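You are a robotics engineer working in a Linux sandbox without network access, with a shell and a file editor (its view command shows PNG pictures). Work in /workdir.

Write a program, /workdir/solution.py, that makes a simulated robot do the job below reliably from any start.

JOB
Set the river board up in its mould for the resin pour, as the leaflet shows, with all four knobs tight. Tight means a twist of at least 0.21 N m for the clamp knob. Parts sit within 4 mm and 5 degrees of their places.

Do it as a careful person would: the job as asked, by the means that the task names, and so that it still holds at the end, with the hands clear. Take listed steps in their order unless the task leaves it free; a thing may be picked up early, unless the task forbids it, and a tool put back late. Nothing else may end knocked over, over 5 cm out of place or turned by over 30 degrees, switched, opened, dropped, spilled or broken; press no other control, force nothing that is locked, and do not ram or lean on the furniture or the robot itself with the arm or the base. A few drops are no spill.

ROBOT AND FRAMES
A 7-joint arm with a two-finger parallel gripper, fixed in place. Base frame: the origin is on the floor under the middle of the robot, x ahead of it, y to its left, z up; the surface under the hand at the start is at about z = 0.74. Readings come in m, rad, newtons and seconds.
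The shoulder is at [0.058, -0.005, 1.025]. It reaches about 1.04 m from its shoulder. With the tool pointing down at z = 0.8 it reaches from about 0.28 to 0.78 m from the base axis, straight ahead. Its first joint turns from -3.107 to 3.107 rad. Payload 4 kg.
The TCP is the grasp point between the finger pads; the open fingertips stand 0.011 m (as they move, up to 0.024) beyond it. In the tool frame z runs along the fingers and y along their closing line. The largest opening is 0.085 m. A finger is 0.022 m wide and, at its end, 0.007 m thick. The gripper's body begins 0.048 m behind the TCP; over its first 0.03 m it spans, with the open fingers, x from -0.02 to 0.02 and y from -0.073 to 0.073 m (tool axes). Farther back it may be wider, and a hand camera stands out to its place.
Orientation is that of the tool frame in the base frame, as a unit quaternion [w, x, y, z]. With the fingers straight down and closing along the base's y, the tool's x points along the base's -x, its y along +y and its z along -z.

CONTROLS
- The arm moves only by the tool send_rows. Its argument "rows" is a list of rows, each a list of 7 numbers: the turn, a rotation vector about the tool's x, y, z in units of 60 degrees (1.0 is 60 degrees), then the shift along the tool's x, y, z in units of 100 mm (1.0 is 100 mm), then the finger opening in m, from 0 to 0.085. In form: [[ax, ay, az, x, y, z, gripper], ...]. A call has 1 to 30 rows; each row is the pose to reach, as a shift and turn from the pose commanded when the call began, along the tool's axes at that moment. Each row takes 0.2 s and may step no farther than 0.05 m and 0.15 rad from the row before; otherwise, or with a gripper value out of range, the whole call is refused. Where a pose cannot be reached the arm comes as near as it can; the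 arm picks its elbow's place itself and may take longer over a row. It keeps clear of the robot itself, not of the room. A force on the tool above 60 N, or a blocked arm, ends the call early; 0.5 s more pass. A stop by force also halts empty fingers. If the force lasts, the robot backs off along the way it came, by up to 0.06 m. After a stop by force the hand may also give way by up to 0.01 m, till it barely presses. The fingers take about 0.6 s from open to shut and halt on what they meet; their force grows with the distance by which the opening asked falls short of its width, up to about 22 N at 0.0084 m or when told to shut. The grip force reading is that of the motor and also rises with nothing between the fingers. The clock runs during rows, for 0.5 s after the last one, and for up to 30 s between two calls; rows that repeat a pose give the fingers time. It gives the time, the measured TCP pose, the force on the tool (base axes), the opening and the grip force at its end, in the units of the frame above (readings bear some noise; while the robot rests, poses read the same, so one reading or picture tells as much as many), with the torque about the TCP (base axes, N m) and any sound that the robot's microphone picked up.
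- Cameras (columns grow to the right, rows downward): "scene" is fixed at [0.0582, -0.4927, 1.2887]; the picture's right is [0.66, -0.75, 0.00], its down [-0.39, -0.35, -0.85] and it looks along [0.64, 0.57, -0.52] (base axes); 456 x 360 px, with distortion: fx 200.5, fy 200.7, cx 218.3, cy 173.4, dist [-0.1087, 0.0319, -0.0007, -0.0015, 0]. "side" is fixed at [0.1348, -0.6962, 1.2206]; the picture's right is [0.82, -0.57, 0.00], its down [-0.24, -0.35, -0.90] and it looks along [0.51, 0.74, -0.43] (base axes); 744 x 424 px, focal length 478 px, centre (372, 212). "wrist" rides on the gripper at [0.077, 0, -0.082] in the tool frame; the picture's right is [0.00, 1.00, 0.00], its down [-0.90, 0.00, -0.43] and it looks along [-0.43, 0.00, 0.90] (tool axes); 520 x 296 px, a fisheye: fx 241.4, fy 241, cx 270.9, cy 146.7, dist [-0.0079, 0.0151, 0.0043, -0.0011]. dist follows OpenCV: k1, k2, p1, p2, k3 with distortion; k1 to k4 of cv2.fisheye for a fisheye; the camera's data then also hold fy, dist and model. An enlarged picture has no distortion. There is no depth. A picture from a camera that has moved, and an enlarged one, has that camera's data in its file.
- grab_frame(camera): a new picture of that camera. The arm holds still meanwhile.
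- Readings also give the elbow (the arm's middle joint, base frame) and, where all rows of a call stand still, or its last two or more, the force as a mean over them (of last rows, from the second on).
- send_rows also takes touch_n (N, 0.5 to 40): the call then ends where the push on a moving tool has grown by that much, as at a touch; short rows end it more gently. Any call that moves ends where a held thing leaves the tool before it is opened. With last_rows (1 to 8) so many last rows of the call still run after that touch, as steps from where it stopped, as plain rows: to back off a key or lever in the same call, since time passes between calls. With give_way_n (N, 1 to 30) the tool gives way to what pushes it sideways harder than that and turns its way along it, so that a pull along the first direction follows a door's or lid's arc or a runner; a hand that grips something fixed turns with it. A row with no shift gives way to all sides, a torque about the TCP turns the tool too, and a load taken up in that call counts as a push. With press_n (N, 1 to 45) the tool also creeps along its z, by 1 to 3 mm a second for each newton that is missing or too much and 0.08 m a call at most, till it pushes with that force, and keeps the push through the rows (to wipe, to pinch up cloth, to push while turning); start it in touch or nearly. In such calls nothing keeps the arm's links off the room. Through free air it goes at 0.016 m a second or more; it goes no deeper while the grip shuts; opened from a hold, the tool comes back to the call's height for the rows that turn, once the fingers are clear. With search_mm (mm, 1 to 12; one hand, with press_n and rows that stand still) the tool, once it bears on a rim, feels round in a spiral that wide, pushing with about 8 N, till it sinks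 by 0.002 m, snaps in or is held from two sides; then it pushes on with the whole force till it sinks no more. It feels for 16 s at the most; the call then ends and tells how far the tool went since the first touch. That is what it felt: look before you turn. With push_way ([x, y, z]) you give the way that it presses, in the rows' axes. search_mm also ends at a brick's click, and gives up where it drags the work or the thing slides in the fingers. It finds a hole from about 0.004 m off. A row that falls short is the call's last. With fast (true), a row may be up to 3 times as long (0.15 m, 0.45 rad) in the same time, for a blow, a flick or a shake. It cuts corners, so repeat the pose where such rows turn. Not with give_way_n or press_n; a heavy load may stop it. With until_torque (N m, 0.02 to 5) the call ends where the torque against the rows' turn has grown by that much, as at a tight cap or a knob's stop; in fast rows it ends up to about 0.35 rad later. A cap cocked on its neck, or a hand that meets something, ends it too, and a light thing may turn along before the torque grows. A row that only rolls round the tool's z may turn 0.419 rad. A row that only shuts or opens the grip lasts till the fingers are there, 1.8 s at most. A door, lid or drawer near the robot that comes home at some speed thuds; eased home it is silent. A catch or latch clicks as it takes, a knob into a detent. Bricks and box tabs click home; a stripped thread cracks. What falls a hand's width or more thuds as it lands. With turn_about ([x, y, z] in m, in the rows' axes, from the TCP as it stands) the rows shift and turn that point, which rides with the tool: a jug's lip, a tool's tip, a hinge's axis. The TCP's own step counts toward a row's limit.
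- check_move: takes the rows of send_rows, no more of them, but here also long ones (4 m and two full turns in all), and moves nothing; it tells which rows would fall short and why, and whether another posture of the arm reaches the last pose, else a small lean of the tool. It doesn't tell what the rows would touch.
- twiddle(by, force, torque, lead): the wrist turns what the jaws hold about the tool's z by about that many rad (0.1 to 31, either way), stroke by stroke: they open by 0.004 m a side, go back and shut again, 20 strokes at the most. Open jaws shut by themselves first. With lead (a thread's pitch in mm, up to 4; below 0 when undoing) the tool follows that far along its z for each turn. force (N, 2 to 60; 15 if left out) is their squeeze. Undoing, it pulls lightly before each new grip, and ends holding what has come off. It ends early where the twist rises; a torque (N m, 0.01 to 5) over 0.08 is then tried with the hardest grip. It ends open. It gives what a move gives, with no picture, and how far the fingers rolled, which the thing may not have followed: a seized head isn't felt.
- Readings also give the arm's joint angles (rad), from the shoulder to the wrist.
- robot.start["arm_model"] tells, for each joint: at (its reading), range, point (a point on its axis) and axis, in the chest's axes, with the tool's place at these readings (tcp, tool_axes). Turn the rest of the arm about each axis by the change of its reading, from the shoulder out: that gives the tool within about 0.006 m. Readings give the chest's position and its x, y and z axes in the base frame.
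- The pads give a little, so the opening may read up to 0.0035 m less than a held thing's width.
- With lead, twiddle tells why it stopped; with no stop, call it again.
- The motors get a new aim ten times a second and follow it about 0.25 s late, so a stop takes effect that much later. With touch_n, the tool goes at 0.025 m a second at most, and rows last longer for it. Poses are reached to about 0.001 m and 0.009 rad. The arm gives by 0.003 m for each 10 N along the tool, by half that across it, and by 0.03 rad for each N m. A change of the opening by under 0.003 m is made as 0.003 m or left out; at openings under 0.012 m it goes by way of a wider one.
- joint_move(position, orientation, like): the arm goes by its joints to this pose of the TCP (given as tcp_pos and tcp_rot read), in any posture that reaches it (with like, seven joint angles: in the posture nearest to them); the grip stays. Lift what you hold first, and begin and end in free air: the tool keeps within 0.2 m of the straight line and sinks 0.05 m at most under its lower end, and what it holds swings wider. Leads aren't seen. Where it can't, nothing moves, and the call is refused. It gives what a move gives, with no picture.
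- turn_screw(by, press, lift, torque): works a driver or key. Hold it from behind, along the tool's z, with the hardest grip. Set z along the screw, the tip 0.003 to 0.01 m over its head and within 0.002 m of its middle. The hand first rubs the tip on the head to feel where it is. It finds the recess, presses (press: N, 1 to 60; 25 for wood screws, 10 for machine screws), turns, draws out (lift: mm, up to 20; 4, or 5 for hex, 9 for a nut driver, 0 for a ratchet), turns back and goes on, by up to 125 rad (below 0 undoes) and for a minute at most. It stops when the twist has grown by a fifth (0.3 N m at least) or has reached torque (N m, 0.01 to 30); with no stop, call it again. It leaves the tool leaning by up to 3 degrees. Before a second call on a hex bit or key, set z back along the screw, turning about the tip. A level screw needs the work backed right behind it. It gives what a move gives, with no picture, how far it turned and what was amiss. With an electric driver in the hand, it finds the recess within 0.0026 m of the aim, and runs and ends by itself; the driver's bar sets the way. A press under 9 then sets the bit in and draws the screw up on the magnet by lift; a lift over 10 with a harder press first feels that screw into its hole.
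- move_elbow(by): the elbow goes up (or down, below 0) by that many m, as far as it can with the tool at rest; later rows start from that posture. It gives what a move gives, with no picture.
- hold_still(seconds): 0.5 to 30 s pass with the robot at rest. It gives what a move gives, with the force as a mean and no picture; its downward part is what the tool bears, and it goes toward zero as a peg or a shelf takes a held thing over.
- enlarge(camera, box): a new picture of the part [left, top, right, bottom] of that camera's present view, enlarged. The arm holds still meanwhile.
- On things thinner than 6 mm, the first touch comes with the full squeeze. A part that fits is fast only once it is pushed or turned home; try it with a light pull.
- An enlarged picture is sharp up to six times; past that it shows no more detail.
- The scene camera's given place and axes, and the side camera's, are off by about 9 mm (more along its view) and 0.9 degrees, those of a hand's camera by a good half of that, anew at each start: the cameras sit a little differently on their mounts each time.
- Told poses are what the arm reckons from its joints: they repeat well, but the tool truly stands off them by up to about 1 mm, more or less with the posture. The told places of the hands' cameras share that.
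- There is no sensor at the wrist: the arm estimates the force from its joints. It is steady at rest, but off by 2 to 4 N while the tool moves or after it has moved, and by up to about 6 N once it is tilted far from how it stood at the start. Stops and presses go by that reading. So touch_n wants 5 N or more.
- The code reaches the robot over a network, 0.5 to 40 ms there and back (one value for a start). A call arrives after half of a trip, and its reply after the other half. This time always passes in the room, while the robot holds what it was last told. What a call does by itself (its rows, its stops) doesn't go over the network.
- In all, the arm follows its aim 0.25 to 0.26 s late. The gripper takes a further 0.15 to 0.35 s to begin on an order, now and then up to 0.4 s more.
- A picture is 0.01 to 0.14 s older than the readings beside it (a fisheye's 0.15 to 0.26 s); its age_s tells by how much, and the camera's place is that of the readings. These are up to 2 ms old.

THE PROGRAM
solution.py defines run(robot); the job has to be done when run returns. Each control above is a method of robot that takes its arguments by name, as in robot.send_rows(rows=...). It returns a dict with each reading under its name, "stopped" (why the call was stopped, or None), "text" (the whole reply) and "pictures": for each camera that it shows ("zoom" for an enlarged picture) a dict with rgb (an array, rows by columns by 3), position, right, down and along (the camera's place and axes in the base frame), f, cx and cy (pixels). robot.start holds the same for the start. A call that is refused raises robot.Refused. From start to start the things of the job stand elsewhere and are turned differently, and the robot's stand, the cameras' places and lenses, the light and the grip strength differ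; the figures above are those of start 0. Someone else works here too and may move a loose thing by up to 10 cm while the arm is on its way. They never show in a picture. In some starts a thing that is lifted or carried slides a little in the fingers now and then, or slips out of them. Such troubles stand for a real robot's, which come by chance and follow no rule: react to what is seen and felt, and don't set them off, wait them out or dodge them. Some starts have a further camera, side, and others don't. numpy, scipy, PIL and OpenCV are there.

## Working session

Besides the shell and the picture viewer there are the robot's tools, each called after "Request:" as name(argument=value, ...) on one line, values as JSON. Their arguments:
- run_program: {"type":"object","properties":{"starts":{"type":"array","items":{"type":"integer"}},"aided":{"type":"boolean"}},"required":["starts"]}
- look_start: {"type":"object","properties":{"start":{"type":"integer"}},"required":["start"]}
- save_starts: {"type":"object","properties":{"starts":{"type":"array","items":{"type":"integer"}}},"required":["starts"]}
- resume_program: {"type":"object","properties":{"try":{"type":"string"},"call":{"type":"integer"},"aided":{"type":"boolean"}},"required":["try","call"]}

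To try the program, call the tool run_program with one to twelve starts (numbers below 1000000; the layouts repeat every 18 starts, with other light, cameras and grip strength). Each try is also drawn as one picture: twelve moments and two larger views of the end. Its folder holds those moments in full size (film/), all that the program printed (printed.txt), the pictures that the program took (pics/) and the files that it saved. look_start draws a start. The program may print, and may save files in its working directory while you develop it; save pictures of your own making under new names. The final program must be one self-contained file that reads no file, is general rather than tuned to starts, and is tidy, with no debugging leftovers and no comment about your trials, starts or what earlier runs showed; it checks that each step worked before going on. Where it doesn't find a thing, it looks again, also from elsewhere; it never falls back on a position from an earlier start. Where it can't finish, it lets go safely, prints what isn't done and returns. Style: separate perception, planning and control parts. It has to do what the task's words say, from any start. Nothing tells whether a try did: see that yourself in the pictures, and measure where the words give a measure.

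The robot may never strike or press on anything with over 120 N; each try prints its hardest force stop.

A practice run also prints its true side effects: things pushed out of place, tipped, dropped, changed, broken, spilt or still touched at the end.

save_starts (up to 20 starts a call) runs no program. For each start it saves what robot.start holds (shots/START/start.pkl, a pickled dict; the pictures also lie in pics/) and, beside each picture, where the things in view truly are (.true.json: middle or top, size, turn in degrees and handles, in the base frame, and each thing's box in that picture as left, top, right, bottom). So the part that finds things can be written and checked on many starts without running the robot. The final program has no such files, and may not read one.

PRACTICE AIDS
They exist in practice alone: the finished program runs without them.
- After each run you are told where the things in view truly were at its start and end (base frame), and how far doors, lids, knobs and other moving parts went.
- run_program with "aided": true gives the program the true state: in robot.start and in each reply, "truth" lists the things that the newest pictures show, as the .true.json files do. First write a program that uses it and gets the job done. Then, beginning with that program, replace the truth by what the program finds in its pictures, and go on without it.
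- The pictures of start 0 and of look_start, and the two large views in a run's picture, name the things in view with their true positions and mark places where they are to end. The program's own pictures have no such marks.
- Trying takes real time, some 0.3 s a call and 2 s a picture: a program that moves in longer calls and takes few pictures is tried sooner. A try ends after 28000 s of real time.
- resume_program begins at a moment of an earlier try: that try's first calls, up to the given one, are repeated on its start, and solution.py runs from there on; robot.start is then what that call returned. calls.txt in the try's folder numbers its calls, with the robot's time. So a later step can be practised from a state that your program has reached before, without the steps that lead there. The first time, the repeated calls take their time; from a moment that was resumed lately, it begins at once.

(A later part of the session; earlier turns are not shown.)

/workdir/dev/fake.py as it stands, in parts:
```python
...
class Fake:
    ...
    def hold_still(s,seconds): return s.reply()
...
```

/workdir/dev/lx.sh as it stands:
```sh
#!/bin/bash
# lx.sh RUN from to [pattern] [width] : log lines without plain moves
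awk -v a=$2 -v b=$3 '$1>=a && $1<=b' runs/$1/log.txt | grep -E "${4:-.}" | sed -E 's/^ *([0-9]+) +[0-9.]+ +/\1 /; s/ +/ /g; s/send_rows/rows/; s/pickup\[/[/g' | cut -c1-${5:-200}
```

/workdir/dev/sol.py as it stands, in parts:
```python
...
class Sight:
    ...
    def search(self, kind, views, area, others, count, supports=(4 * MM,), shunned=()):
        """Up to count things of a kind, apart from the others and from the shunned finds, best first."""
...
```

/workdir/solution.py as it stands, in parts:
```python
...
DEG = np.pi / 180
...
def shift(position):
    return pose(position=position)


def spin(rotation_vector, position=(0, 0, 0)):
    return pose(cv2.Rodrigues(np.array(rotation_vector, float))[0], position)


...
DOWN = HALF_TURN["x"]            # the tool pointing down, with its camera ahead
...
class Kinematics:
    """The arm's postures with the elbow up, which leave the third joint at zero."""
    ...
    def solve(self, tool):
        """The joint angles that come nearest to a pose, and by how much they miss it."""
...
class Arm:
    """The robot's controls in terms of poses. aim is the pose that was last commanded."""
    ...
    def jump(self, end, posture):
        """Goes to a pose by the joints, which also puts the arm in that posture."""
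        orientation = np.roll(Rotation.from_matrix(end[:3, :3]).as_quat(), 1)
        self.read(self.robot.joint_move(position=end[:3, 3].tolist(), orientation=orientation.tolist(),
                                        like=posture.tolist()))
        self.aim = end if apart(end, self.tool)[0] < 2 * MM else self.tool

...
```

```bash
cd /workdir; cat src/4_sight.py
```

```text
PLAUSIBLE, DOUBTFUL, GOOD = 0.35, 0.45, 0.6      # qualities of a match
TABLE_HEIGHT, TRAY_HEIGHT = 0.74, 0.008
WORK_AREA = ((0.12, -0.65), (0.98, 0.92))


@dataclass(eq=False)
class Thing(Body):
    """A body of some kind, with the quality (0 to 1) of the match that gave its pose."""
    kind: Kind
    quality: float = 0
    setbacks: int = 0            # how often it couldn't be taken

    def overlaps(self, other, depth=4 * MM):
        if np.linalg.norm(self.position - other.position) > self.shape.radius + other.shape.radius:
            return False
        middles = carry(self.pose, self.shape.face_points - depth * self.shape.face_normals)
        return (other.distance(middles, 0) < 0).mean() > 0.1


def distinct(found, others, least=PLAUSIBLE):
    """The finds of at least that quality that overlap neither a better one nor one of the others, best first."""
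    chosen = []
    for thing in sorted(found, key=lambda thing: -thing.quality):
        if thing.quality > least and not any(thing.overlaps(other) for other in others + chosen):
            chosen.append(thing)
    return chosen


def resting(kind, up, support):
    """The pose at x = y = 0 of a thing that lies on a level support with that direction up."""
    frame = align(up, Z)
    frame[2, 3] = support - carry(frame, kind.shape.corners)[:, 2].min()
    return frame


class Plan:
    """How a resting thing looks from straight above, at the height that holds most of its outline."""

    def __init__(self, kind, up):
        shape, frame = kind.shape, resting(kind, up, 0)
        facing = shape.edge_faces @ up > 0.02
        drawn = (facing[:, 0] != facing[:, 1]) | (shape.is_mark & facing[:, 0])
        points, ways = carry(frame, shape.edge_points[drawn]), shape.edge_ways[drawn] @ frame[:3, :3].T
        heights = np.sort(points[:, 2])
        crowd = (np.abs(heights - heights[:, None]) < 4 * MM).sum(1)
        self.level = heights[np.argmax(crowd > 0.9 * crowd.max())]
        near = (np.abs(points[:, 2] - self.level) < 16 * MM) & (np.abs(ways[:, 2]) < 0.7)
        self.edges = points[near] @ (1, 1j, 0)
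        self.slants = np.exp(2j * np.angle(ways[near] @ (1, 1j, 0)))
        faces = carry(frame, shape.face_points[shape.face_normals @ up > 0.3])
        self.inside = faces[np.abs(faces[:, 2] - self.level) < 16 * MM] @ (1, 1j, 0)
        around = np.concatenate([self.edges + side * 6 * MM * np.sqrt(-self.slants) for side in (1, -1)])
        self.outside = around[np.abs(around[:, None] - faces @ (1, 1j, 0)).min(1) > 5.5 * MM]
        self.cell = max(2 * MM, shape.radius / 55)
        repeats = any(np.allclose(turn[:3, :3] @ up, up) and np.trace(turn) < 0.01 for turn in kind.same)
        span = np.pi if repeats or kind is LONG_WALL else 2 * np.pi
        count = 1 if kind.is_round and abs(up[2]) > 0.9 else int(span * shape.radius / (2 * self.cell)) + 1
        self.yaws = np.arange(count) * span / count

    def spectra(self, yaw, size):
        """The Fourier transforms of its edge and colour masks when it is turned by yaw."""
        masks = np.zeros((3, *size), np.float32)
        slants = self.slants * np.exp(2j * yaw) / len(self.edges)
        for layer, points, values in ((0, self.edges, slants.real), (1, self.edges, slants.imag),
                                      (2, self.inside, 0.8 / len(self.inside)),
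                                      (2, self.outside, -0.3 / len(self.outside))):
            cells = -points * np.exp(1j * yaw) / self.cell
            np.add.at(masks[layer], (np.round(cells.real).astype(int), np.round(cells.imag).astype(int)), values)
        return fft.rfft2(masks)


class Sight:
    """Finds things in views and measures their poses in the robot's base frame."""

    def __init__(self, table):
        self.mount = TOLD_MOUNT
        self.table = table
        self.top = np.float32([(0, -1), (1.2, -1), (1.2, 1), (0, 1)])      # the outline of the table's top
        self.plans = {}

    def camera(self, view):
        return view.tool @ self.mount

    def sighting(self, view, body, others):
        """The view, the body's shape, and what may hide the body, in the camera's frame."""
        back, eye = inverse(self.camera(view)), self.camera(view)[:3, 3]
        way, length = unit(body.position - eye), np.linalg.norm(body.position - eye)
        hiders = [part.moved(inverse(self.mount)) for part in gripper(view.opening)]
        for other in others:
            nearest = eye + way * np.clip((other.position - eye) @ way, 0, length)
            if other is not body and np.linalg.norm(other.position - nearest) < other.shape.radius + body.shape.radius:
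                hiders.append(other.moved(back))
        return view, body.shape, hiders

    def outline(self, view, body, others):
        return Outline(view, body.moved(inverse(self.camera(view))), self.sighting(view, body, others)[2], 2)

    def best_views(self, body, views, others, count=1):
        """The views that show the body best."""
        worth = [self.outline(view, body, others).share ** 2 / np.linalg.norm(body.position - self.camera(view)[:3, 3])
                 for view in views]
        return [views[i] for i in np.argsort(worth)[::-1][:count] if worth[i] > 0]

    def colour_match(self, view, thing, hiders):
        shape, body = thing.shape, thing.moved(inverse(self.camera(view)))
        rays = unit(inverse(body.pose)[:3, 3] - shape.face_points)
        chosen = np.flatnonzero((rays * shape.face_normals).sum(1) > 0.3)
        chosen = chosen[::len(chosen) // 150 + 1]
        chosen = chosen[in_sight(view, carry(body.pose, shape.face_points[chosen]), [body, *hiders])]
        if not len(chosen):
            return 0
        pixels = view.project(carry(body.pose, shape.face_points[chosen]))
        return likeness(sample(view.image, pixels[None])[0], shape.face_colours[chosen]).mean()

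    def refine(self, kind, guess, views, others, doubt, axes=np.eye(3), shown=0.15):
        """Fits a thing to the views. doubt: how far off the guess may be, along and about the axes.
        shown: how much of its outline one of the views should show."""
        body = Body(kind.shape, guess)
        sightings = [self.sighting(view, body, others) for view in views]
        backs = [inverse(self.camera(view)) for view in views]
        scale = max(view.focal / np.linalg.norm(carry(back, body.position)) for view, back in zip(views, backs))
        span = np.clip(2 * scale * np.hypot(max(doubt[:3]), 0.5 * max(doubt[3:]) * kind.shape.radius), 3, 40)
        step, outlines = match_edges(sightings, lambda x: [back @ nudge(guess, x, axes) for back in backs], doubt, span)
        thing = Thing(kind.shape, nudge(guess, step, axes), kind)
        shares = np.array([outline.share for outline in outlines])
        edges = shares @ [outline.score() for outline in outlines] / max(shares.sum(), 0.01)
        colour = self.colour_match(views[shares.argmax()], thing, sightings[shares.argmax()][2])
        thing.quality = edges * min(1, 0.3 + 1.4 * colour) * min(1, shares.max() / shown) ** 2
        return thing

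    def levels_under(self, body, others):
        """The heights of the table and of the other things' tops beneath a body, the likeliest first."""
        points = np.vstack([body.cloud()[::7], np.tile(body.position, (len(body.shape.cloud) // 7, 1))])
        heights = np.full(len(points), self.table)
        for other in others:
            top = other.position[2] if other.kind is BASE else other.corners()[:, 2].max()
            if other.kind is not LEAFLET:
                over = other.distance(points * (1, 1, 0) + (0, 0, top - MM), 0) < 0
                heights[over] = np.maximum(heights[over], top)
        levels, counts = np.unique(heights.round(3), return_counts=True)
        return levels[np.argsort(-counts)[:2]]

    def is_borne(self, body, others, play=5 * MM):
        """Whether a body rests on the table, or on a tray or another thing."""
        cloud = body.cloud()
        height = cloud[:, 2].min() - self.table
        if height < -play or cv2.pointPolygonTest(self.top, body.position[:2].tolist(), True) < -3 * MM:
            return False
        return height < TRAY_HEIGHT + play or any(other.distance(cloud[::3] - play * Z, 0).min() < 0 for other in others)

    def settle(self, kind, guess, views, others, off=4 * MM, thorough=False):
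        """Fits a thing that lies about near the guess. It counts as level unless a tilt fits clearly better."""
        def best_of(starts, doubt, own_axes=False):
            fits = [self.refine(kind, start, views, others, doubt, start[:3, :3] if own_axes else np.eye(3), 0.6)
                    for start in starts]
            for thing in fits:
                if kind in KIT and thing.quality > PLAUSIBLE:
                    is_sunk = any(thing.overlaps(other) for other in others if other.kind in TRAYS)
                    thing.quality *= (0.8 if is_sunk else 1) * (1 if self.is_borne(thing, others) else 0.5)
            return max(fits, key=lambda thing: thing.quality)

        up = max(kind.rests + (X, -X), key=lambda rest: guess[2, :3] @ rest) if kind in KIT else kind.rests[0]
        if kind.is_round and abs(guess[2, 2]) < 0.7:
            up = unit(guess[2, :3] * (1, 1, 0))
        level = align(guess[:3, :3] @ up, Z) @ pose(guess[:3, :3])
        height = resting(kind, up, 0)[2, 3]
        supports = self.levels_under(Body(kind.shape, guess), others) if kind in KIT else [guess[2, 3] - height]
        lookalikes = [HALF_TURN["z"]] if kind is LONG_WALL else [spin(np.pi * up)] if kind is KNOB else []
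        starts = [shift((*guess[:2, 3], support + height)) @ level @ turn
                  for support in supports for turn in (np.eye(4), *lookalikes)]
        swing = 0.2 if kind.is_round else 1.5 * off / kind.shape.radius
        flat = best_of(starts, (off, off, 0.5 * MM if kind in KIT else off, 0.002, 0.002, swing))
        if kind not in KIT or (len(supports) == 1 and flat.quality > GOOD and not thorough):
            return flat
        starts = [flat.pose, guess]
        if kind.is_round:
            tilts = ((25, 60), (55, 45), (90, 30), (120, 60)) if thorough else ((25, 90),)
            starts += [spin(tilt * DEG * spin(way * DEG * Z)[:3, 0], flat.position)
                       for tilt, step in tilts for way in range(0, 360, step)]
        elif thorough and flat.quality < GOOD:
            starts += [flat.pose @ spin(roll * DEG * X) for roll in (-25, -12, 12, 25)]
            starts += [shift(0.01 * Z) @ flat.pose @ spin(side * 0.015 / kind.shape.radius * Y) for side in (-1, 1)]
        pitch = 0.2 if kind.is_round else 5 * MM / kind.shape.radius
        tilted = best_of(starts, (off, off, off, 0.2 if kind.is_round else 0.1, pitch, pitch), own_axes=True)
        return tilted if tilted.quality > flat.quality + 0.08 else flat

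    def ground_map(self, views, grid, colour):
        """Edge directions and the likeness of a colour at the points of a level grid."""
        total, weight = np.zeros((3, *grid.shape[:2]), np.float32), np.full(grid.shape[:2], 1e-9, np.float32)
        for view in views:
            points = carry(inverse(self.camera(view)), grid).astype(np.float32)
            pixels = view.project(points)
            fingers = np.zeros(view.image.shape[:2], np.float32)
            for part in gripper(view.opening):
                hull = cv2.convexHull(view.project(carry(inverse(self.mount), part.corners())).astype(np.int32))
                cv2.fillConvexPoly(fingers, hull, 1)
            seen = ndimage.binary_erosion(view.shows(points) & (sample(fingers, pixels) == 0), iterations=2)
            image = sample(view.image, pixels)
            dy, dx = (cv2.Scharr(image, cv2.CV_32F, *order) / 32 for order in ((1, 0), (0, 1)))
            across = np.stack([(dy ** 2 - dx ** 2).sum(2), -2 * (dx * dy).sum(2)])
            power = np.hypot(*across) + 1e-6
            strength = clarity(np.sqrt(power) / (cv2.blur(image.mean(2), (3, 3)) + 20) / 2)
            trust = seen / (points ** 2).sum(2) ** 2
            total += trust * np.concatenate([across / power * strength, likeness(image, colour)[None]])
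            weight += trust
        return total / weight

    def find_top(self, views):
        """Takes the largest stretch of wood at the table's height for the table's top."""
        xs, ys = np.arange(0, 1.2, 0.005), np.arange(-1, 1, 0.005)
        grid = np.stack(np.broadcast_arrays(xs[:, None], ys, self.table), -1)
        wood = ndimage.binary_opening(self.ground_map(views, grid, PALE_WOOD)[2] > 0.3, iterations=2)
        labels, _ = ndimage.label(ndimage.binary_dilation(wood, iterations=10))
        if wood.sum() > 4000:
            largest = wood & (labels == np.bincount(labels[wood]).argmax())
            self.top = cv2.convexHull(grid[largest][:, :2].astype(np.float32))[:, 0]

    def candidates(self, kind, up, views, area, support):
        """The poses within an area (low and high corner) where the thing's plan matches, best first."""
        plan = self.plans.get((kind, tuple(up))) or self.plans.setdefault((kind, tuple(up)), Plan(kind, up))
        low = np.array(area[0]) - kind.shape.radius
        size = [fft.next_fast_len(int(n), True) for n in (np.array(area[1]) + kind.shape.radius - low) / plan.cell]
        xs, ys = (start + np.arange(n) * plan.cell for start, n in zip(low, size))
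        grid = np.stack(np.broadcast_arrays(xs[:, None], ys, support + plan.level), -1)
        ground = fft.rfft2(self.ground_map(views, grid, kind.shape.colour).astype(np.float32))
        best, yaws = np.zeros(size), np.zeros(size)
        for yaw in plan.yaws:
            match = fft.irfft2((ground * plan.spectra(yaw, size)).sum(0), size)
            yaws[match > best] = yaw
            best = np.maximum(best, match)
        peaks = [(i, j) for i, j in np.argwhere((best == ndimage.maximum_filter(best, 9)) & (best > 0.4))
                 if cv2.pointPolygonTest(self.top, (xs[i], ys[j]), True) > -3 * MM]
        return [shift((xs[i], ys[j], 0)) @ spin(yaws[i, j] * Z) @ resting(kind, up, support)
                for i, j in sorted(peaks, key=lambda peak: -best[peak])[:60]]

    def search(self, kind, views, area, others, count, supports=(4 * MM,), shunned=()):
        """Up to count things of a kind, apart from the others and from the shunned finds, best first."""
        found, taken = [], [thing for thing in (*others, *shunned) if thing.kind not in TRAYS]

        def fits(guesses, thorough=False):
            for guess in guesses:
                body = Thing(kind.shape, guess, kind)
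                known = [thing for thing in others + found if thing.kind in KIT and thing.quality > GOOD]
                if self.is_borne(body, others, 0.012) and not any(body.overlaps(other) for other in known):
                    seeing = self.best_views(body, views, others, 1 if self.mount is TOLD_MOUNT else 3)
                    if seeing:
                        yield self.settle(kind, guess, seeing, others, thorough=thorough)

        for support, up in itertools.product(supports, kind.rests):
            guesses = self.candidates(kind, up, views, area, self.table + support)
            for thing in itertools.islice(fits(guesses), 2 * count + 3):
                found.append(thing)
            if len(distinct(found, taken, GOOD)) >= count:
                break
        else:
            poor = [thing.pose for thing in distinct(found, taken, 0.1)[:count + 2] if thing.quality <= GOOD]
            found += list(fits(poor, thorough=True))
        return distinct(found, taken)[:count]

    def search_fixture(self, kinds, count, support, views, others):
        """Large things on the table that come in these kinds. Their edges are faint or partly
        covered, so a poor match will do."""
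        found = []
        for guess in self.candidates(kinds[0], kinds[0].rests[0], views, WORK_AREA, self.table + support)[:count + 3]:
            seeing = self.best_views(Body(kinds[0].shape, guess), views, others, 4)
            for kind, off in itertools.product(kinds if seeing else (), (4 * MM, 12 * MM)):
                rough = self.refine(kind, guess, seeing, others, (off, off, 1e-6, 1e-6, 1e-6, 4 * off))
                found.append(self.refine(kind, rough.pose, seeing, others, (3 * MM, 3 * MM, 1e-6, 1e-6, 1e-6, 0.01)))
        return distinct(found, others, PLAUSIBLE / 2)[:count]

    def calibrate(self, base, base_view, finger_view):
        """Measures where the camera sits on the hand, from the fingers and from the level base."""
        pads, backs = gripper(finger_view.opening)[:2], gripper(finger_view.opening)[2:]

        def finger_sightings():
            return [(finger_view, pad.shape, [part.moved(inverse(self.mount)) for part in backs]) for pad in pads]

        def finger_poses(step):
            return [inverse(nudge(self.mount, step)) @ pad.pose for pad in pads]

        def all_poses(step):
            return finger_poses(step[:6]) + [inverse(base_view.tool @ nudge(self.mount, step[:6]))
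                                             @ nudge(base.pose, step[6:])]

        for off, span in ((6 * MM, 45), (3 * MM, 12)):
            self.mount = nudge(self.mount, match_edges(finger_sightings(), finger_poses, [off] * 3 + [0.004] * 3, span)[0])
        base = self.refine(BASE, base.pose, [base_view], [], [6 * MM] * 3 + [0.012, 0.012, 0.02])
        base.pose = levelled(base.pose)
        for span in (10, 3):
            doubt = [2 * MM] * 3 + [0.01] * 3 + [4 * MM] * 3 + [1e-6, 1e-6, 0.01]
            step, outlines = match_edges(finger_sightings() + [self.sighting(base_view, base, [])], all_poses, doubt, span)
            self.mount, base.pose = nudge(self.mount, step[:6]), nudge(base.pose, step[6:])
        self.table = base.corners()[:, 2].min()
        base.quality = min(outline.score() for outline in outlines)
        return base

    def in_hand(self, held, view):
        """Fits a held thing (tool frame), which may have slid or swung between the pads."""
        def fit(slide, swing, doubt):
            grip = shift(fingertip(view.opening) * Z - 8 * MM * Z)
            guess = view.tool @ shift(slide) @ grip @ spin(swing * DEG * Y) @ inverse(grip) @ held.pose
            return self.refine(held.kind, guess, [view], [], doubt, view.tool[:3, :3])

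        def merit(thing):
            return thing.quality - np.dot(apart(thing.pose, view.tool @ held.pose), (8, 0.3))

        best = fit((0, 0, 0), 0, (0.4 * MM, 0.5 * MM, 0.7 * MM, 0.003, 0.004, 0.012))
        if best.quality < 0.8:
            fits = [fit(np.array(slide) * MM, swing, (2 * MM, 0.7 * MM, 3 * MM, 0.005, 0.04, 0.012))
                    for swing in (0, 7, -7, 15, -15, 25, -25) for slide in ((0, 0, 0), (0, 0, 7), (8, 0, 3), (-8, 0, 3))]
            best = max([best] + [thing for thing in fits if merit(thing) > best.quality + 0.08], key=merit)
        return Thing(held.shape, inverse(view.tool) @ best.pose, held.kind, best.quality)


class Scene:
    """What is known of the things on the table. The mould's base is fixed; rejected holds the finds
    that turned out to be false or of no use, so that a search doesn't bring them up again."""

    def __init__(self):
        self.sight = Sight(TABLE_HEIGHT)
        self.base = None
        self.fixtures, self.loose, self.rejected, self.placed = [], [], [], {}

    def things(self, without=None):
        every = [self.base, *self.fixtures, *self.loose, *self.placed.values()]
        return [thing for thing in every if thing is not None and thing is not without]

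    def missing(self, kind):
        return kind.count - sum(thing.kind is kind for thing in self.things())

    def reject(self, thing):
        if thing in self.loose:
            self.loose.remove(thing)
        self.rejected.append(thing)

    def search_fixtures(self, views):
        """Finds the table's top, the base, the leaflet and the trays."""
        self.sight.find_top(views)
        self.fixtures = []
        if self.base is None:
            self.base = next(iter(self.sight.search(BASE, views, WORK_AREA, [], 1, (0,))), None)
        for kinds, count, support in (([LEAFLET], 1, 4 * MM), (TRAYS, 2, 0)):
            self.fixtures += self.sight.search_fixture(kinds, count, support, views, self.things())

    def search_parts(self, views, area=WORK_AREA, kinds=KIT, supports=(4 * MM,), least=PLAUSIBLE):
        """Finds the parts that aren't accounted for."""
        for kind in kinds:
            if self.missing(kind) > 0:
                shunned = [thing for thing in self.rejected if thing.kind is kind]
                found = self.sight.search(kind, views, area, self.things(), self.missing(kind), supports, shunned)
                self.loose += [thing for thing in found if thing.quality > least]

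    def search_near(self, position, kind, views):
        """Looks for a part that was moved or dropped, also on top of other things."""
        area = (position[:2] - 0.18, position[:2] + 0.18)
        self.search_parts(views, area, [kind], np.array([4, 22, 42, 60]) * MM, DOUBTFUL)

    def review(self, views, wanted=None):
        """Measures the wanted part anew and checks that the other loose parts in view are where they were."""
        gone = []
        for thing in list(self.loose):
            others = self.things(thing)
            outlines = [self.sight.outline(view, thing, others) for view in views]
            best = max(outlines, key=lambda outline: outline.share)
            if thing is wanted or (best.share > 0.5 and best.score() < GOOD):
                found = self.sight.settle(thing.kind, thing.pose, views, others, thorough=thing is wanted)
                thing.pose, thing.quality = found.pose, found.quality
                if thing.quality < DOUBTFUL:
                    self.loose.remove(thing)
                    gone.append(thing)
        for thing in gone:
            self.search_near(thing.position, thing.kind, views)

    def measure_guides(self, slot, views, held=()):
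        """Measures anew the base with its studs, and the parts that guide another into its slot."""
        for thing in [self.base, *{self.placed[guide] for guide in self.guides(slot)}]:
            doubt = (0.7 * MM, 0.7 * MM, 0.1 * MM, 1e-6, 1e-6, 0.003)
            found = self.sight.refine(thing.kind, thing.pose, views, [*self.things(thing), *held], doubt)
            if found.quality > DOUBTFUL:
                thing.pose = found.pose

    def guides(self, slot):
        """The filled slot that guides each end of a part."""
        options = [other for other in self.placed if other.kind in slot.guides]
        return [min(options, key=lambda other: Body(other.kind.shape, other.pose).distance(end[None], 1)[0])
                for end in ends_of(slot)] if options else []

    def goal(self, slot):
        """Where a part belongs, going by the base and by the parts that guide its ends.
        Nothing confines a pad, so it goes midway between the two."""
        goal, guides = self.base.pose @ slot.pose, self.guides(slot)
        if not guides:
            return goal
        first, last = (carry(self.placed[guide].pose @ inverse(guide.pose), end) * (1, 1, 0)
                       for guide, end in zip(guides, ends_of(slot)))
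        guided = pose(align(goal[:3, 0], unit(last - first))[:3, :3] @ goal[:3, :3], (first + last) / 2 + goal[2, 3] * Z)
        return blend(goal, guided, 0.5) if slot.kind is PAD else guided

    def entry(self, slot, share=1):
        """Where a part is set down: short of its place by the stroke that follows, or by a share of it."""
        return shift(-share * self.base.pose[:3, :3] @ slot.stroke) @ self.goal(slot)

    def find_at(self, slot, views):
        """The best match of a slot's part at its place, or else somewhere along its stroke."""
        others = self.things(self.placed.get(slot))
        tilt = min(0.5 * MM / slot.kind.shape.radius, 0.015)
        best = None
        for share, off in itertools.product((0, 0.35, 0.7, 1) if slot.stroke.any() else (0,), (1.5 * MM, 4 * MM)):
            doubt = (off, off, off / 2, tilt, tilt, 10 * off)
            thing = self.sight.refine(slot.kind, self.entry(slot, share), views, others, doubt)
            if best is None or thing.quality > best.quality + 0.05:
                best = thing
        return best

    def in_slot(self, slot, thing):
        """Of the poses in which a part looks as it does, the one that is turned least from the slot's."""
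        place = self.base.pose @ slot.pose
        return min((thing.pose @ turn for turn in slot.kind.same), key=lambda like: apart(like, place)[1])

    def shortfall(self, slot, thing):
        """How much of its stroke a part that lies in a slot still has to go; None if it doesn't lie in it."""
        like = inverse(self.base.pose) @ self.in_slot(slot, thing)
        turned = np.arccos(min(like[2, 2], 1)) if slot.kind.is_round else apart(like, slot.pose)[1]
        miss, way = (slot.pose - like)[:3, 3], unit(slot.stroke)
        miss[2] = min(miss[2], 0)                # it can't be lower than its place
        ahead = np.clip(miss @ way, 0, slot.stroke @ way + 3 * MM)
        if thing.quality > PLAUSIBLE and np.linalg.norm(miss - ahead * way) < 3 * MM and turned < 4 * DEG:
            return ahead
        return None

    def claim(self, slot, thing):
        """Records a part as placed."""
        like = self.in_slot(slot, thing)
        like[2, 3] = self.goal(slot)[2, 3]
        self.placed[slot] = replace(thing, pose=levelled(like))


def ends_of(slot):
    return carry(slot.pose, np.outer((-0.5, 0.5), X) * slot.kind.shape.size[0])
```

```bash
cd /workdir; for r in runs/018_*; do python - "$r" <<'E'
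import sys,re
r=sys.argv[1]
prev=None; out=[]
for l in open(r+'/log.txt'):
    m=re.search(r' q \[([^\]]*)\]',l)
    if m:
        q=[float(x) for x in m.group(1).split()]
        neg=q[2]<0
        if prev is not None and neg!=prev: out.append((l.split()[0],l.split()[3],q))
        prev=neg
print(r,out)
E
done
```

```text
runs/018_start19 []
runs/018_start20 []
runs/018_start22 []
runs/018_start23 []
runs/018_start24 []
runs/018_start26 [('386', 'send_rows', [-1.3, 1.9, -0.5, 0.9])]
runs/018_start27 []
runs/018_start28 []
runs/018_start29 []
runs/018_start31 []
runs/018_start32 []
runs/018_start34 []
```

```bash
cd /workdir; dev/lx.sh 018_start26 366 392 . 170; echo; grep -n "couldn't get" runs/018_*/log.txt | cut -c1-120
```

```text
367 review [v364 v367] pad(520.6 -298.7 750.8 | 96.2 -90.0 -6.9)q0.79 gone [] 1.2s
367 < staging pad(520.6 -298.7 750.8 | 96.2 -90.0 -6.9)q0.79 -> transfer[[(17.0 -0.0 17.0 | -0.0 45.0 180.0) w23.7 b15 o28.7 c5.22] goal(640.0 -200.0 756.9 | 180.0 0.0 0.
367 > pick [pad(520.6 -298.7 750.8 | 96.2 -90.0 -6.9)q0.79 [(17.0 -0.0 17.0 | -0.0 45.0 180.0) w23.7 b15 o28.7 c5.22] [v364 v367]] 
368 . rows 1 (449.3 -301.3 866.0 | -32.6 -12.2 -179.9) w29.6 F [-1.1 -0.9 -1.4] q [0.2 1.9 0.6 0.3] 
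369 . rows 20 (537.8 -354.5 813.1 | 59.0 -33.5 -164.7) w29.6 F [-0.1 -0.1 -0.1] q [-0.4 0.5 1.8 1.9] 
370 . rows 7 (519.4 -350.0 801.9 | 89.3 -44.8 179.9) w29.6 F [-1.1 -1.6 0.2] q [-0.4 0.3 2. 2.3] 
373 . rows 2 (520.0 -331.6 782.7 | 89.8 -45.0 179.6) w29.6 F [-0.8 -2. 1.5] q [-0.4 0.5 1.8 2.3] 
374 . rows 6 {'touch_n': 8} (519.7 -315.8 766.2 | 89.7 -45.0 179.6) w29.6 F [-1.2 -1.8 0.6] q [-0.4 0.6 1.7 2.3] 
375 . rows 1 (519.7 -315.9 766.2 | 89.7 -45.0 179.6) w23.7 F [-1.3 -1.7 0.5] q [-0.4 0.6 1.7 2.3] 
376 . rows 6 (519.6 -315.8 826.5 | 89.7 -44.9 179.6) w23.7 F [-1.1 -0.4 -1.3] q [-0.4 0.6 1.8 2.3] 
376 > set_down [(640.0 -200.0 756.9 | 180.0 0.0 0.0) 0.0337] 
377 . rows 20 (710.3 -194.0 856.0 | -25.4 -34.1 -117.5) w23.7 F [-1.7 -1. 2.2] q [-0.5 1.2 1. 1.2] 
378 . rows 20 (718.5 -204.1 836.8 | -107.5 42.2 -130.6) w23.7 F [-0.4 -2.9 1.7] q [-0.6 1.7 0.4 0.7] 
379 . rows 9 (622.8 -200.4 803.0 | -179.9 44.9 -179.9) w23.7 F [-0.5 -2.8 0.7] q [-0.4 2. 0.4 0.2] 
381 < in_hand -> pad(0.3 0.1 23.2 | -0.2 45.2 -180.0)q0.62 
381 moved -0.3 0.1 -0.4 0.0 0.3 -0.2 0.62
381 > lower [(623.8 -200.1 773.4 | 179.8 45.2 179.8) 0.0040] 
382 . rows 3 (623.2 -200.0 780.7 | 179.8 45.2 179.5) w23.7 F [-0.7 -1.9 2.1] q [-0.4 2. 0.4 0.2] 
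383 . rows 7 {'touch_n': 10} (624.6 -200.1 774.8 | 179.8 45.5 179.5) w23.7 F [ 0. -1.7 0.5] q [-0.3 2. 0.4 0.2] stopped in row 7: TOUCH 
383 < lower -> 0.0014 
383 > release [0.0337] 
384 . rows 1 (623.7 -199.8 774.9 | 179.8 45.5 179.5) w33.5 F [ 0.1 -2. -0.2] q [-0.3 2. 0.5 0.2] 
385 . rows 4 (586.8 -200.2 809.4 | 179.8 45.4 179.5) w33.5 F [-1.9 -1.5 -0.6] q [-0.4 2.1 0.4 0.2] 
385 > inspect [pad(640.9 -199.9 758.3 | -179.7 0.4 -0.1)q0.62] 
386 . rows 20 (606.3 -54.0 839.6 | -89.1 27.3 -150.6) w33.5 F [-1.4 -3. 0.1] q [-1.3 1.9 -0.5 0.9] 
387 . rows 20 (589.1 -119.1 870.0 | -27.9 -8.9 -172.6) w33.5 F [-0.2 -1.6 0.4] q [-1.4 1.6 -1.2 2. ] 
388 . rows 3 (598.4 -143.0 874.5 | -18.4 -11.8 -179.8) w33.5 F [-1.4 -0.2 -1.3] q [-1.4 1.6 -1.3 2.2] 
391 . move_elbow 0 {'by': 0.2} (598.2 -143.0 874.7 | -18.5 -11.8 -179.9) w33.5 F [-1.9 -0.7 -0.9] q [-0.1 1.6 -0.7 3. ] 
392 . rows 2 (572.8 -219.4 874.1 | -18.4 -11.9 -179.8) w33.5 F [ 0.8 -1.2 -0.9] q [-0.4 1.6 -0.7 3. ] 

runs/018_start24/log.txt:627: 608 1479.9   ! pick the arm couldn't get there
runs/018_start24/log.txt:628: 608 1479.9  ! fill the arm couldn't get there
runs/018_start26/log.txt:624: 607  920.0   ! pick the arm couldn't get there
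runs/018_start26/log.txt:625: 607  920.0  ! fill the arm couldn't get there
runs/018_start26/log.txt:644: 623  947.1   ! pick the arm couldn't get there
runs/018_start26/log.txt:645: 623  947.1  ! fill the arm couldn't get there
runs/018_start26/log.txt:663: 638  971.9   ! pick the arm couldn't get there
runs/018_start26/log.txt:664: 638  971.9  ! fill the arm couldn't get there
runs/018_start26/log.txt:682: 653  996.5   ! pick the arm couldn't get there
runs/018_start26/log.txt:683: 653  996.5  ! fill the arm couldn't get there
runs/018_start26/log.txt:701: 668 1017.2   ! pick the arm couldn't get there
runs/018_start26/log.txt:702: 668 1017.2  ! fill the arm couldn't get there
runs/018_start26/log.txt:720: 683 1037.7   ! pick the arm couldn't get there
runs/018_start26/log.txt:721: 683 1037.7  ! fill the arm couldn't get there
runs/018_start26/log.txt:837: 792 1586.5   ! pick the arm couldn't get there
runs/018_start26/log.txt:838: 792 1586.5  ! fill the arm couldn't get there
runs/018_start26/log.txt:936: 907 1965.3   ! pick the arm couldn't get there
runs/018_start26/log.txt:937: 907 1965.3  ! fill the arm couldn't get there
runs/018_start26/log.txt:949: 917 1975.6   ! inspect the arm couldn't get there
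runs/018_start26/log.txt:950: 917 1975.6  ! fill the arm couldn't get there
runs/018_start26/log.txt:967: 931 1997.5   ! pick the arm couldn't get there
runs/018_start26/log.txt:968: 931 1997.5  ! fill the arm couldn't get there
runs/018_start26/log.txt:1003: 974 2060.2   ! pick the arm couldn't get there
runs/018_start26/log.txt:1004: 974 2060.2  ! fill the arm couldn't get there
```

```bash
cd /workdir; dev/lx.sh 018_start24 585 630 . 190; cat src/2_models.py | sed -n 1,149p
```

```text
585 . twiddle 0 {'by': 1.2, 'force': 22, 'torque': 0.39} (400.2 -14.8 854.7 | 148.5 -0.3 -179.5) w43.6 F [0.1 0.2 0.9] q [ 1.2 2.2 0.9 -2.8] clock: 1424.6 | tcp_pos: [0.4002, -0.0148, 0.8547
586 . twiddle 0 {'by': 1, 'force': 22, 'torque': 0.231} (400.6 -15.0 855.3 | -171.9 -0.4 179.9) w44.0 F [ 0.5 -1.2 -0.1] q [ 1. 2.1 0.8 -2.3] the twist at the wrist rose to the torque asked 
587 . rows 4 (400.3 -14.8 904.9 | -171.9 -0.3 179.9) w44.0 F [ 1.1 -2.4 0.1] q [ 1.1 2.1 0.9 -2.4] 
587 > look_at_mould [0] 
588 . move_elbow 0 {'by': 0.2} (400.3 -15.0 904.8 | -171.9 -0.4 179.9) w44.0 F [ 0.1 -3.4 0.5] q [ 0.8 2.1 0.9 -2.6] 
589 . rows 20 (412.7 32.3 936.7 | -98.2 0.4 -175.6) w44.0 F [ 0.1 -1.6 0.5] q [ 0.5 2. 0.8 -1.7] 
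590 . rows 20 (415.4 82.3 968.0 | -25.4 -8.1 -175.2) w44.0 F [ 1.2 -2.5 1.2] q [ 0.2 2. 0.8 -0.7] 
591 . rows 10 (412.5 107.8 984.0 | 11.6 -11.9 -179.9) w44.0 F [ 1. -1.5 0.6] q [ 0.2 2. 0.8 -0.1] 
594 . rows 2 (428.9 29.2 983.8 | 11.5 -11.8 -179.8) w44.0 F [ 0.5 -0.4 0.7] q [0.3 2. 0.8 0.2] 
596 < find_at slot knob[ 95. -79.] -> knob(399.7 -15.5 829.2 | -90.1 0.1 0.9)q0.69 
596 > fill [slot knob[-95. -79.]] 
596 > inspect [knob(344.8 -384.9 756.8 | -10.5 11.5 47.2)q0.52 0] 
597 . rows 11 (342.5 -313.7 873.2 | -53.4 -11.8 -180.0) w44.0 F [-0.4 -1.5 2.2] q [0.6 2.1 0.5 0.3] 
600 . rows 2 (279.1 -361.4 874.1 | -53.7 -12.2 179.9) w44.0 F [-0.6 -2.8 1.5] q [0.5 2.1 0.5 0.5] 
602 review [v599 v602] knob(344.6 -385.1 755.9 | 4.5 -4.2 48.2)q0.64 gone [] 2.1s
602 < staging knob(344.6 -385.1 755.9 | 4.5 -4.2 48.2)q0.64 -> transfer[[(0.0 -0.0 18.6 | -90.0 0.0 180.0) w29.1 b12 o51.1 c2.17] goal(360.0 -420.0 752.0 | 60.0 0.0 0.0) o39.1 c2.85] 
602 > pick [knob(344.6 -385.1 755.9 | 4.5 -4.2 48.2)q0.64 [(0.0 -0.0 18.6 | -90.0 0.0 180.0) w29.1 b12 o51.1 c2.17] [v599 v602]] 
603 . rows 1 (278.1 -361.9 874.1 | -53.7 -12.2 179.9) w51.3 F [-0.5 -2.9 1.5] q [0.5 2.1 0.5 0.6] 
604 . rows 11 (352.6 -441.7 806.7 | -80.0 43.9 -172.9) w51.3 F [-0.5 -0.2 2.1] q [ 0.1 0.4 2. -0.3] 
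605 . rows 2 {'touch_n': 15} (352.1 -440.9 838.1 | -80.1 43.6 -172.8) w51.3 F [-1.1 0.1 1. ] q [-0.5 0.4 2.1 -0.5] 
606 . rows 1 (347.7 -437.4 817.2 | -80.5 45.3 -172.6) w51.3 F [ 0.2 -0.1 0.4] q [-0.5 0.4 2. -0.5] 
607 . rows 3 {'touch_n': 15} (347.5 -435.9 833.4 | -80.5 45.4 -172.7) w51.3 F [ 0.5 -0.4 0.2] q [-0.5 0.4 2.1 -0.5] 
608 . rows 1 (345.8 -434.2 818.9 | -80.9 46.1 -173.2) w51.3 F [-0.7 1.5 0.8] q [-0.4 0.4 2.1 -0.4] 
608 ! pick the arm couldn't get there
608 ! fill the arm couldn't get there
608 > recover [] 
608 > fill [slot knob[-95. -79.]] 
608 > inspect [knob(344.6 -385.1 755.9 | 4.5 -4.2 48.2)q0.64 60] 
609 . rows 16 (302.3 -320.4 869.2 | -8.1 -8.5 171.3) w51.3 F [-0.3 -3.2 0.9] q [-0.6 2.1 0.5 0.2] 
612 . move_elbow 0 {'by': 0.2} (303.2 -320.2 868.8 | -8.1 -8.4 171.5) w51.3 F [ 0.2 -2.4 -0.1] q [-0.4 2.1 0.5 0.4] 
613 . rows 3 (290.0 -398.7 880.2 | -8.3 -8.4 171.6) w51.3 F [-0.6 -1.5 2.5] q [-0.5 1.9 0.6 0.6] 
615 review [v611 v615] knob(344.8 -384.8 755.6 | 6.0 -6.0 48.0)q0.68 gone [] 1.5s
615 < staging knob(344.8 -384.8 755.6 | 6.0 -6.0 48.0)q0.68 -> transfer[[(-0.0 -0.0 18.6 | -105.0 0.0 180.0) w29.0 b12 o43.0 c2.16] goal(360.0 -420.0 752.0 | 60.0 0.0 0.0) o39.0 c2.85] 
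615 > pick [knob(344.8 -384.8 755.6 | 6.0 -6.0 48.0)q0.68 [(-0.0 -0.0 18.6 | -105.0 0.0 180.0) w29.0 b12 o43.0 c2.16] [v611 v615]] 
616 . rows 1 (290.1 -398.5 880.5 | -8.2 -8.5 171.5) w43.1 F [-0.6 -1.6 2.6] q [-0.5 1.9 0.6 0.6] 
617 . rows 20 (359.5 -452.2 821.4 | -74.5 32.0 -169.5) w43.1 F [-2.1 -1.1 1.1] q [-0.2 0.7 1.7 -0.3] 
618 . rows 4 (344.0 -434.0 802.2 | -99.0 46.8 173.7) w43.1 F [0. 0.3 1.3] q [-0.2 0.4 2.1 -0.6] 
621 . rows 2 (344.8 -413.5 781.5 | -99.2 47.6 172.7) w43.1 F [ 0.1 -0.7 2.5] q [-0.4 0.6 1.9 -0.7] 
622 . rows 5 {'touch_n': 8} (345.1 -398.9 767.0 | -99.5 47.6 172.6) w43.1 F [-1.6 -0.6 1.5] q [-0.4 0.7 1.9 -0.7] 
623 . rows 1 (345.2 -398.9 766.9 | -99.5 47.6 172.6) w29.7 F [-1.6 -0.5 1.5] q [-0.4 0.7 1.9 -0.7] 
624 . rows 5 (344.4 -398.5 826.6 | -99.5 47.6 172.6) w29.7 F [-1.5 1.3 1.7] q [-0.4 0.7 1.9 -0.7] 
624 > set_down [(360.0 -420.0 752.0 | 60.0 0.0 0.0) 0.0390] 
625 . rows 12 (360.6 -419.6 800.5 | -44.7 -0.0 -179.7) w29.7 F [ 1.2 -1.2 0.3] q [-0.5 1.6 0.9 -0.2] 
627 < in_hand -> knob(-0.8 -0.1 18.3 | -105.0 -0.1 179.9)q0.65 
627 moved -0.5 -0.1 -0.2 -0.1 0.1 -0.0 0.65
627 > lower [(360.5 -420.7 770.3 | -45.0 0.1 -179.9) 0.0040] 
628 . rows 3 (360.3 -420.5 777.9 | -44.8 -0.0 -179.7) w29.7 F [ 0.2 -2.5 0.6] q [-0.5 1.6 0.8 -0.2] 
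629 . rows 7 {'touch_n': 10} (360.2 -420.8 770.5 | -44.8 -0.0 -179.7) w29.7 F [-0.2 -1.3 1. ] q [-0.5 1.6 0.8 -0.2] stopped in row 7: TOUCH 
629 < lower -> 0.0002 
629 > release [0.0390] 
630 . rows 1 (360.3 -420.8 770.5 | -44.8 -0.0 -179.7) w39.6 F [-0.1 -1.4 0.9] q [-0.5 1.6 0.8 -0.2] 


# ======================================================================================
# Models (measures in mm)
# ======================================================================================

# Colours: the middle and the spread of log(red / green), log(blue / green) and log(brightness).
WHITE = (0.0, -0.02, 5.40), (0.09, 0.09, 0.45)
GREY = (-0.01, 0.02, 4.75), (0.07, 0.08, 0.45)
STEEL = (0.0, 0.01, 5.00), (0.08, 0.09, 0.80)
BLACK = (0.0, 0.0, 3.80), (0.11, 0.11, 0.65)
BRASS = (0.22, -0.75, 4.20), (0.14, 0.27, 0.90)
BLUE = (-0.38, 0.33, 4.40), (0.21, 0.17, 0.90)
DARK_WOOD = (0.22, -0.14, 4.20), (0.13, 0.10, 0.65)
PALE_WOOD = (0.21, -0.36, 4.95), (0.10, 0.14, 0.65)
RED = (0.60, -0.12, 4.35), (0.23, 0.14, 0.80)
YELLOW = (0.23, -1.05, 4.75), (0.15, 0.33, 0.90)

TOLD_MOUNT = spin(90 * DEG * Z, (0.0769, 0, -0.0812)) @ spin(-25.5 * DEG * X)
MAX_OPENING = 0.085

FINGER_PAD = Shape([Solid([(-11, -37.5), (11, -37.5), (11, -5), (10.3, -2.5), (8.5, -0.7), (6, 0), (-6, 0),
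                           (-8.5, -0.7), (-10.3, -2.5), (-11, -5)], [(0, -6.5), (0, 0)])], spacing=1.5)
FINGER_BACK = Shape([block((-8, 8), (6.5, 13), (-38, -7)), block((-14, 14), (2, 20), (-60, -38)),
                     block((-14, 14), (20, 35), (-60, -42))], spacing=20)
PALM = Shape([block((-20, 20), (-42, 42), (-100, -48)), block((-20, 20), (-75, 75), (-100, -55))], spacing=20)
WRIST = Shape([block((-56, -30), (-18, 18), (-122, -80)), block((30, 99), (-25, 25), (-122, -81)),
               block((30, 78), (-46, 46), (-168, -133)), Solid(circle(84, sides=12), [(0, -350), (0, -94)])],
              spacing=20)
COLUMN = Shape([Solid(circle(150, sides=12), [(0, -300), (0, 60)])], spacing=12)     # the robot, about its shoulder


def fingertip(opening):
    """How far the fingertips stand beyond the TCP: the fingers swing on links of 57 mm."""
    return np.sqrt(0.0572 ** 2 - (opening / 2 - 0.005) ** 2) - 0.0328


def gripper(opening):
    """The gripper's bodies in the tool frame: two pads, two finger backs and the palm."""
    fingers = [spin(turn * Z) @ shift((0, opening / 2, fingertip(opening))) for turn in (0, np.pi)]
    return ([Body(FINGER_PAD, finger @ spin(90 * DEG * X)) for finger in fingers]
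            + [Body(FINGER_BACK, finger) for finger in fingers] + [Body(PALM, np.eye(4))])


def hand(opening):
    return gripper(opening) + [Body(WRIST, np.eye(4))]


@dataclass(eq=False)
class Kind:
    """A kind of thing. Its length runs along x, and z points up when it stands as in the mould."""
    name: str
    shape: Shape
    count: int = 1
    same: tuple = (np.eye(4),)       # the turns that leave it as it was
    rests: tuple = (Z,)              # the directions that may point up when it lies about
    holds: tuple = (0,)              # where along x it can be gripped
    is_round: bool = False


HALF_TURN = {name: spin(np.pi * axis) for name, axis in zip("xyz", (X, Y, Z))}
ANY_WAY_ROUND = (np.eye(4), *HALF_TURN.values())
ROUND = tuple(spin(angle * DEG * Z) for angle in range(0, 360, 15))

STUDS = [(x, y) for y in (79, -79) for x in (95, -95)]
NOTCHES = (-48, 0, 48)
PALE_NOTCH_FLOORS, DARK_NOTCH_FLOORS = (28, 22, 18.8), (21.5, 27.5, 30.7)
SLAB_BACK = 22.4
THREAD_PITCH, THREAD_LENGTH = 1.25, 8.5


def slab(colour, side, bank, floors):
    """A slab whose straight edge lies on that side of x. Its bank (x, width) and the floors of
    its dovetail notches are measured from that edge."""
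    xs, widths = np.array(bank, float).T
    outline = [(124, 0), (-124, 0)] + [point for point in bank if min(abs(point[0] - x) for x in NOTCHES) > 12]
    for x, floor in zip(NOTCHES, floors):
        left, right = np.interp((x - 10.5, x + 10.5), xs, widths)
        at = next(i for i, point in enumerate(outline) if i > 1 and point[0] > x)
        outline[at:at] = [(x - 13 + (left - floor) / 8, left), (x - 13, floor),
                          (x + 13, floor), (x + 13 - (right - floor) / 8, right)]
    outline = [(x, side * (SLAB_BACK - width)) for x, width in outline][::side]
    rings = [(diameter, x, 0, 10) for diameter in (25.2, 28.6) for x in (-95, 95)]
    return Shape([prism(outline, 20)], colour, rings)


def holes(diameter, pitch, height):
    return [(diameter, x * pitch / 2, 0, z * height / 2) for x in (-1, 1) for z in (-1, 1)]


ALONG = (0, 20, -20, 40, -40, 60, -60)
BASE = Kind("base", Shape([block((-165, 165), (-100, 100), (-20, 0))]
                          + [Solid(circle(8, stud, 16), [(0, 0), (0, 70), (1, 71)]) for stud in STUDS],
                          WHITE, spacing=4), same=(np.eye(4), HALF_TURN["z"]))
TRAYS = [Kind("tray", Shape([prism(rectangle(330, width), 8)], GREY, spacing=4), same=ANY_WAY_ROUND)
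         for width in (270, 260)]
LEAFLET = Kind("leaflet", Shape([prism(rectangle(420, 297), 4)], WHITE, spacing=6),
               rests=(np.array([0, np.cos(30 * DEG), np.sin(30 * DEG)]),))
LONG_WALL = Kind("long wall", Shape([prism([
    (-150, -9), (150, -9), (150, 9), (137.4, 9), (137.4, 4), (124.6, 4), (124.6, 9),
    (-124.6, 9), (-124.6, 4), (-137.4, 4), (-137.4, 9), (-150, 9)], 40)], BLUE, holes(9, 190, 40)),
    2, (np.eye(4), HALF_TURN["y"]), (Z, Y, -Y), ALONG)
SHORT_WALL = Kind("short wall", Shape([prism(rectangle(148.8, 12), 40, 1)], BLUE), 2, ANY_WAY_ROUND, (Z, Y), ALONG)
PALE_SLAB = Kind("pale slab", slab(PALE_WOOD, 1, [
    (-124, 49.4), (-117, 50.4), (-100, 53.8), (-86, 54.2), (-74, 54.8), (-66, 53.8), (-58, 51.6), (-37.5, 47.8),
    (-24, 44), (-10.5, 42.4), (10.5, 40.7), (20, 41.2), (30, 40.9), (37.5, 41.7), (58, 42.5), (76, 43.9),
    (93, 42.1), (109, 43.1), (124, 43.1)], PALE_NOTCH_FLOORS), rests=(Z, -Z, -Y, Y), holds=(24, -24))
DARK_SLAB = Kind("dark slab", slab(DARK_WOOD, -1, [
    (-124, 44.6), (-117, 43.8), (-107, 42), (-91, 41), (-82, 39.2), (-75, 38.4), (-66, 39.4), (-59, 39.7),
    (-37.5, 42.9), (-30, 44.9), (-20, 46.5), (-10.5, 49.7), (10, 52.3), (25, 53.8), (32, 53.2), (37.5, 52.2),
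    (58.5, 50.6), (67, 49), (76, 48), (88, 48.4), (101, 47.2), (111, 48.1), (118, 48.5), (124, 47.7)],
    DARK_NOTCH_FLOORS), rests=(Z, -Z, Y, -Y), holds=(24, -24))
KEY = Kind("key", Shape([prism([(-44, -12.2), (0, -6), (44, -12.2), (44, 12.2), (0, 6), (-44, 12.2)], 30, 0.8)],
                        RED, spacing=2), 3, ANY_WAY_ROUND, (Z, Y), (0, 15, -15, 30, -30))
PAD = Kind("pad", Shape([prism(circle(23.7), 19.7)], YELLOW, spacing=2), 4,
           ROUND + tuple(turn @ HALF_TURN["x"] for turn in ROUND), (Z, X), is_round=True)
BAR = Kind("bar", Shape([prism(rectangle(191.4, 21.4), 15.6)], STEEL, holes(10, 158, 15.6)),
           2, ANY_WAY_ROUND, (Z, Y), ALONG[:5])
KNOB = Kind("knob", Shape([prism(circle(29.1), 14), Solid(circle(16), [(0, -13), (0, -7)])], (BLACK, BRASS),
                          [(10, 0, 0, 7), (8, 0, 0, -13)], spacing=2), 4, ROUND, (Z, X, -Z), is_round=True)
KIT = (LONG_WALL, PALE_SLAB, DARK_SLAB, BAR, SHORT_WALL, KEY, PAD, KNOB)


@dataclass(eq=False)
class Slot:
    """A part's place in the mould's frame."""
    kind: Kind
    pose: np.ndarray
    entry: float                     # how far above where it is set down the part meets what guides it
    guides: tuple                    # the kinds of part that guide its ends
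    stroke: np.ndarray               # how far it is pushed or screwed after it has been set down


def slot_at(kind, x, y, z, yaw, entry, guides=(), stroke=0 * Z):
    return Slot(kind, spin(yaw * DEG * Z, np.array([x, y, z]) * MM), entry * MM, guides, stroke * MM)


SLABS = (PALE_SLAB, DARK_SLAB)
STEPS = {
    "long walls": [slot_at(LONG_WALL, 0, 79, 20, 180, 71), slot_at(LONG_WALL, 0, -79, 20, 0, 71)],
    "short walls": [slot_at(SHORT_WALL, x, 0, 20, 90, 40, (LONG_WALL,)) for x in (131, -131)],
    "slabs": [slot_at(kind, 0, side * 47.2, 10, 0, 40, (SHORT_WALL,), side * 19 * Y)
              for kind, side in zip(SLABS, (1, -1))],
    "keys": [slot_at(KEY, NOTCHES[i], (DARK_NOTCH_FLOORS[i] - PALE_NOTCH_FLOORS[i]) / 2, 15, 90, 20, SLABS)
             for i in (1, 0, 2)],
    "pads": [slot_at(PAD, x, y, 30, 0, 20, SLABS) for y in (47.2, -47.2) for x in (95, -95)],
    "bars": [slot_at(BAR, x, 0, 48, 90, 31, (LONG_WALL,)) for x in (95, -95)],
    "knobs": [slot_at(KNOB, x, y, 69, 0, 6.5, (LONG_WALL,), -THREAD_LENGTH * Z) for x, y in STUDS],
}
```

```bash
cd /workdir; cat dev/build.py; cat > dev/t_flip.py <<'E'
def run(robot):
    np.set_printoptions(precision=2, suppress=True, linewidth=200)
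    arm = Arm(robot); K = Kinematics(robot.start)
    def J(T, like, tag):
        try:
            t0 = arm.robot.hold_still(seconds=0.5)['clock']
            arm.jump(T, like); r = arm.robot.hold_still(seconds=0.5); print(tag, 'ok', arm.joints, 'wanted', like, '%.1f s' % (r['clock'] - t0))
        except robot.Refused as e: print(tag, 'refused', str(e)[:300])
    for r, b, yaw in ((0.42, -30, 0), (0.55, -10, 60), (0.68, 0, -60)):
        T = spin(b * DEG * Z, K.shoulder * (1, 1, 0)) @ shift((r, 0, 1.05)) @ spin(yaw * DEG * Z) @ DOWN
        q = K.solve(T)[0]
        J(T, q, 'plain')
        f = q.copy(); f[4] -= np.copysign(np.pi, f[4]); f[5] *= -1; f[6] -= np.copysign(np.pi, f[6]); f[2] = 0.4
        J(T, f, 'flip')
        J(T, q, 'back')
        H = spin(b * DEG * Z, K.shoulder * (1, 1, 0)) @ shift((0.45, 0, 1.08)) @ DOWN
        J(H, K.solve(H)[0], 'home')
E
python dev/build.py dev/t_flip.py; tail -3 solution.py
```

```text
import glob,sys
src=''.join(open(f).read() for f in sorted(glob.glob('/workdir/src/[0-9]_*.py')))
open('/workdir/dev/sol.py','w').write(src)
extra=''.join('\n\n'+open(f).read() for f in sys.argv[1:] if f!='final')
if len(sys.argv)>1: open('/workdir/solution.py','w').write(src+extra)
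        J(T, q, 'back')
        H = spin(b * DEG * Z, K.shoulder * (1, 1, 0)) @ shift((0.45, 0, 1.08)) @ DOWN
        J(H, K.solve(H)[0], 'home')
```

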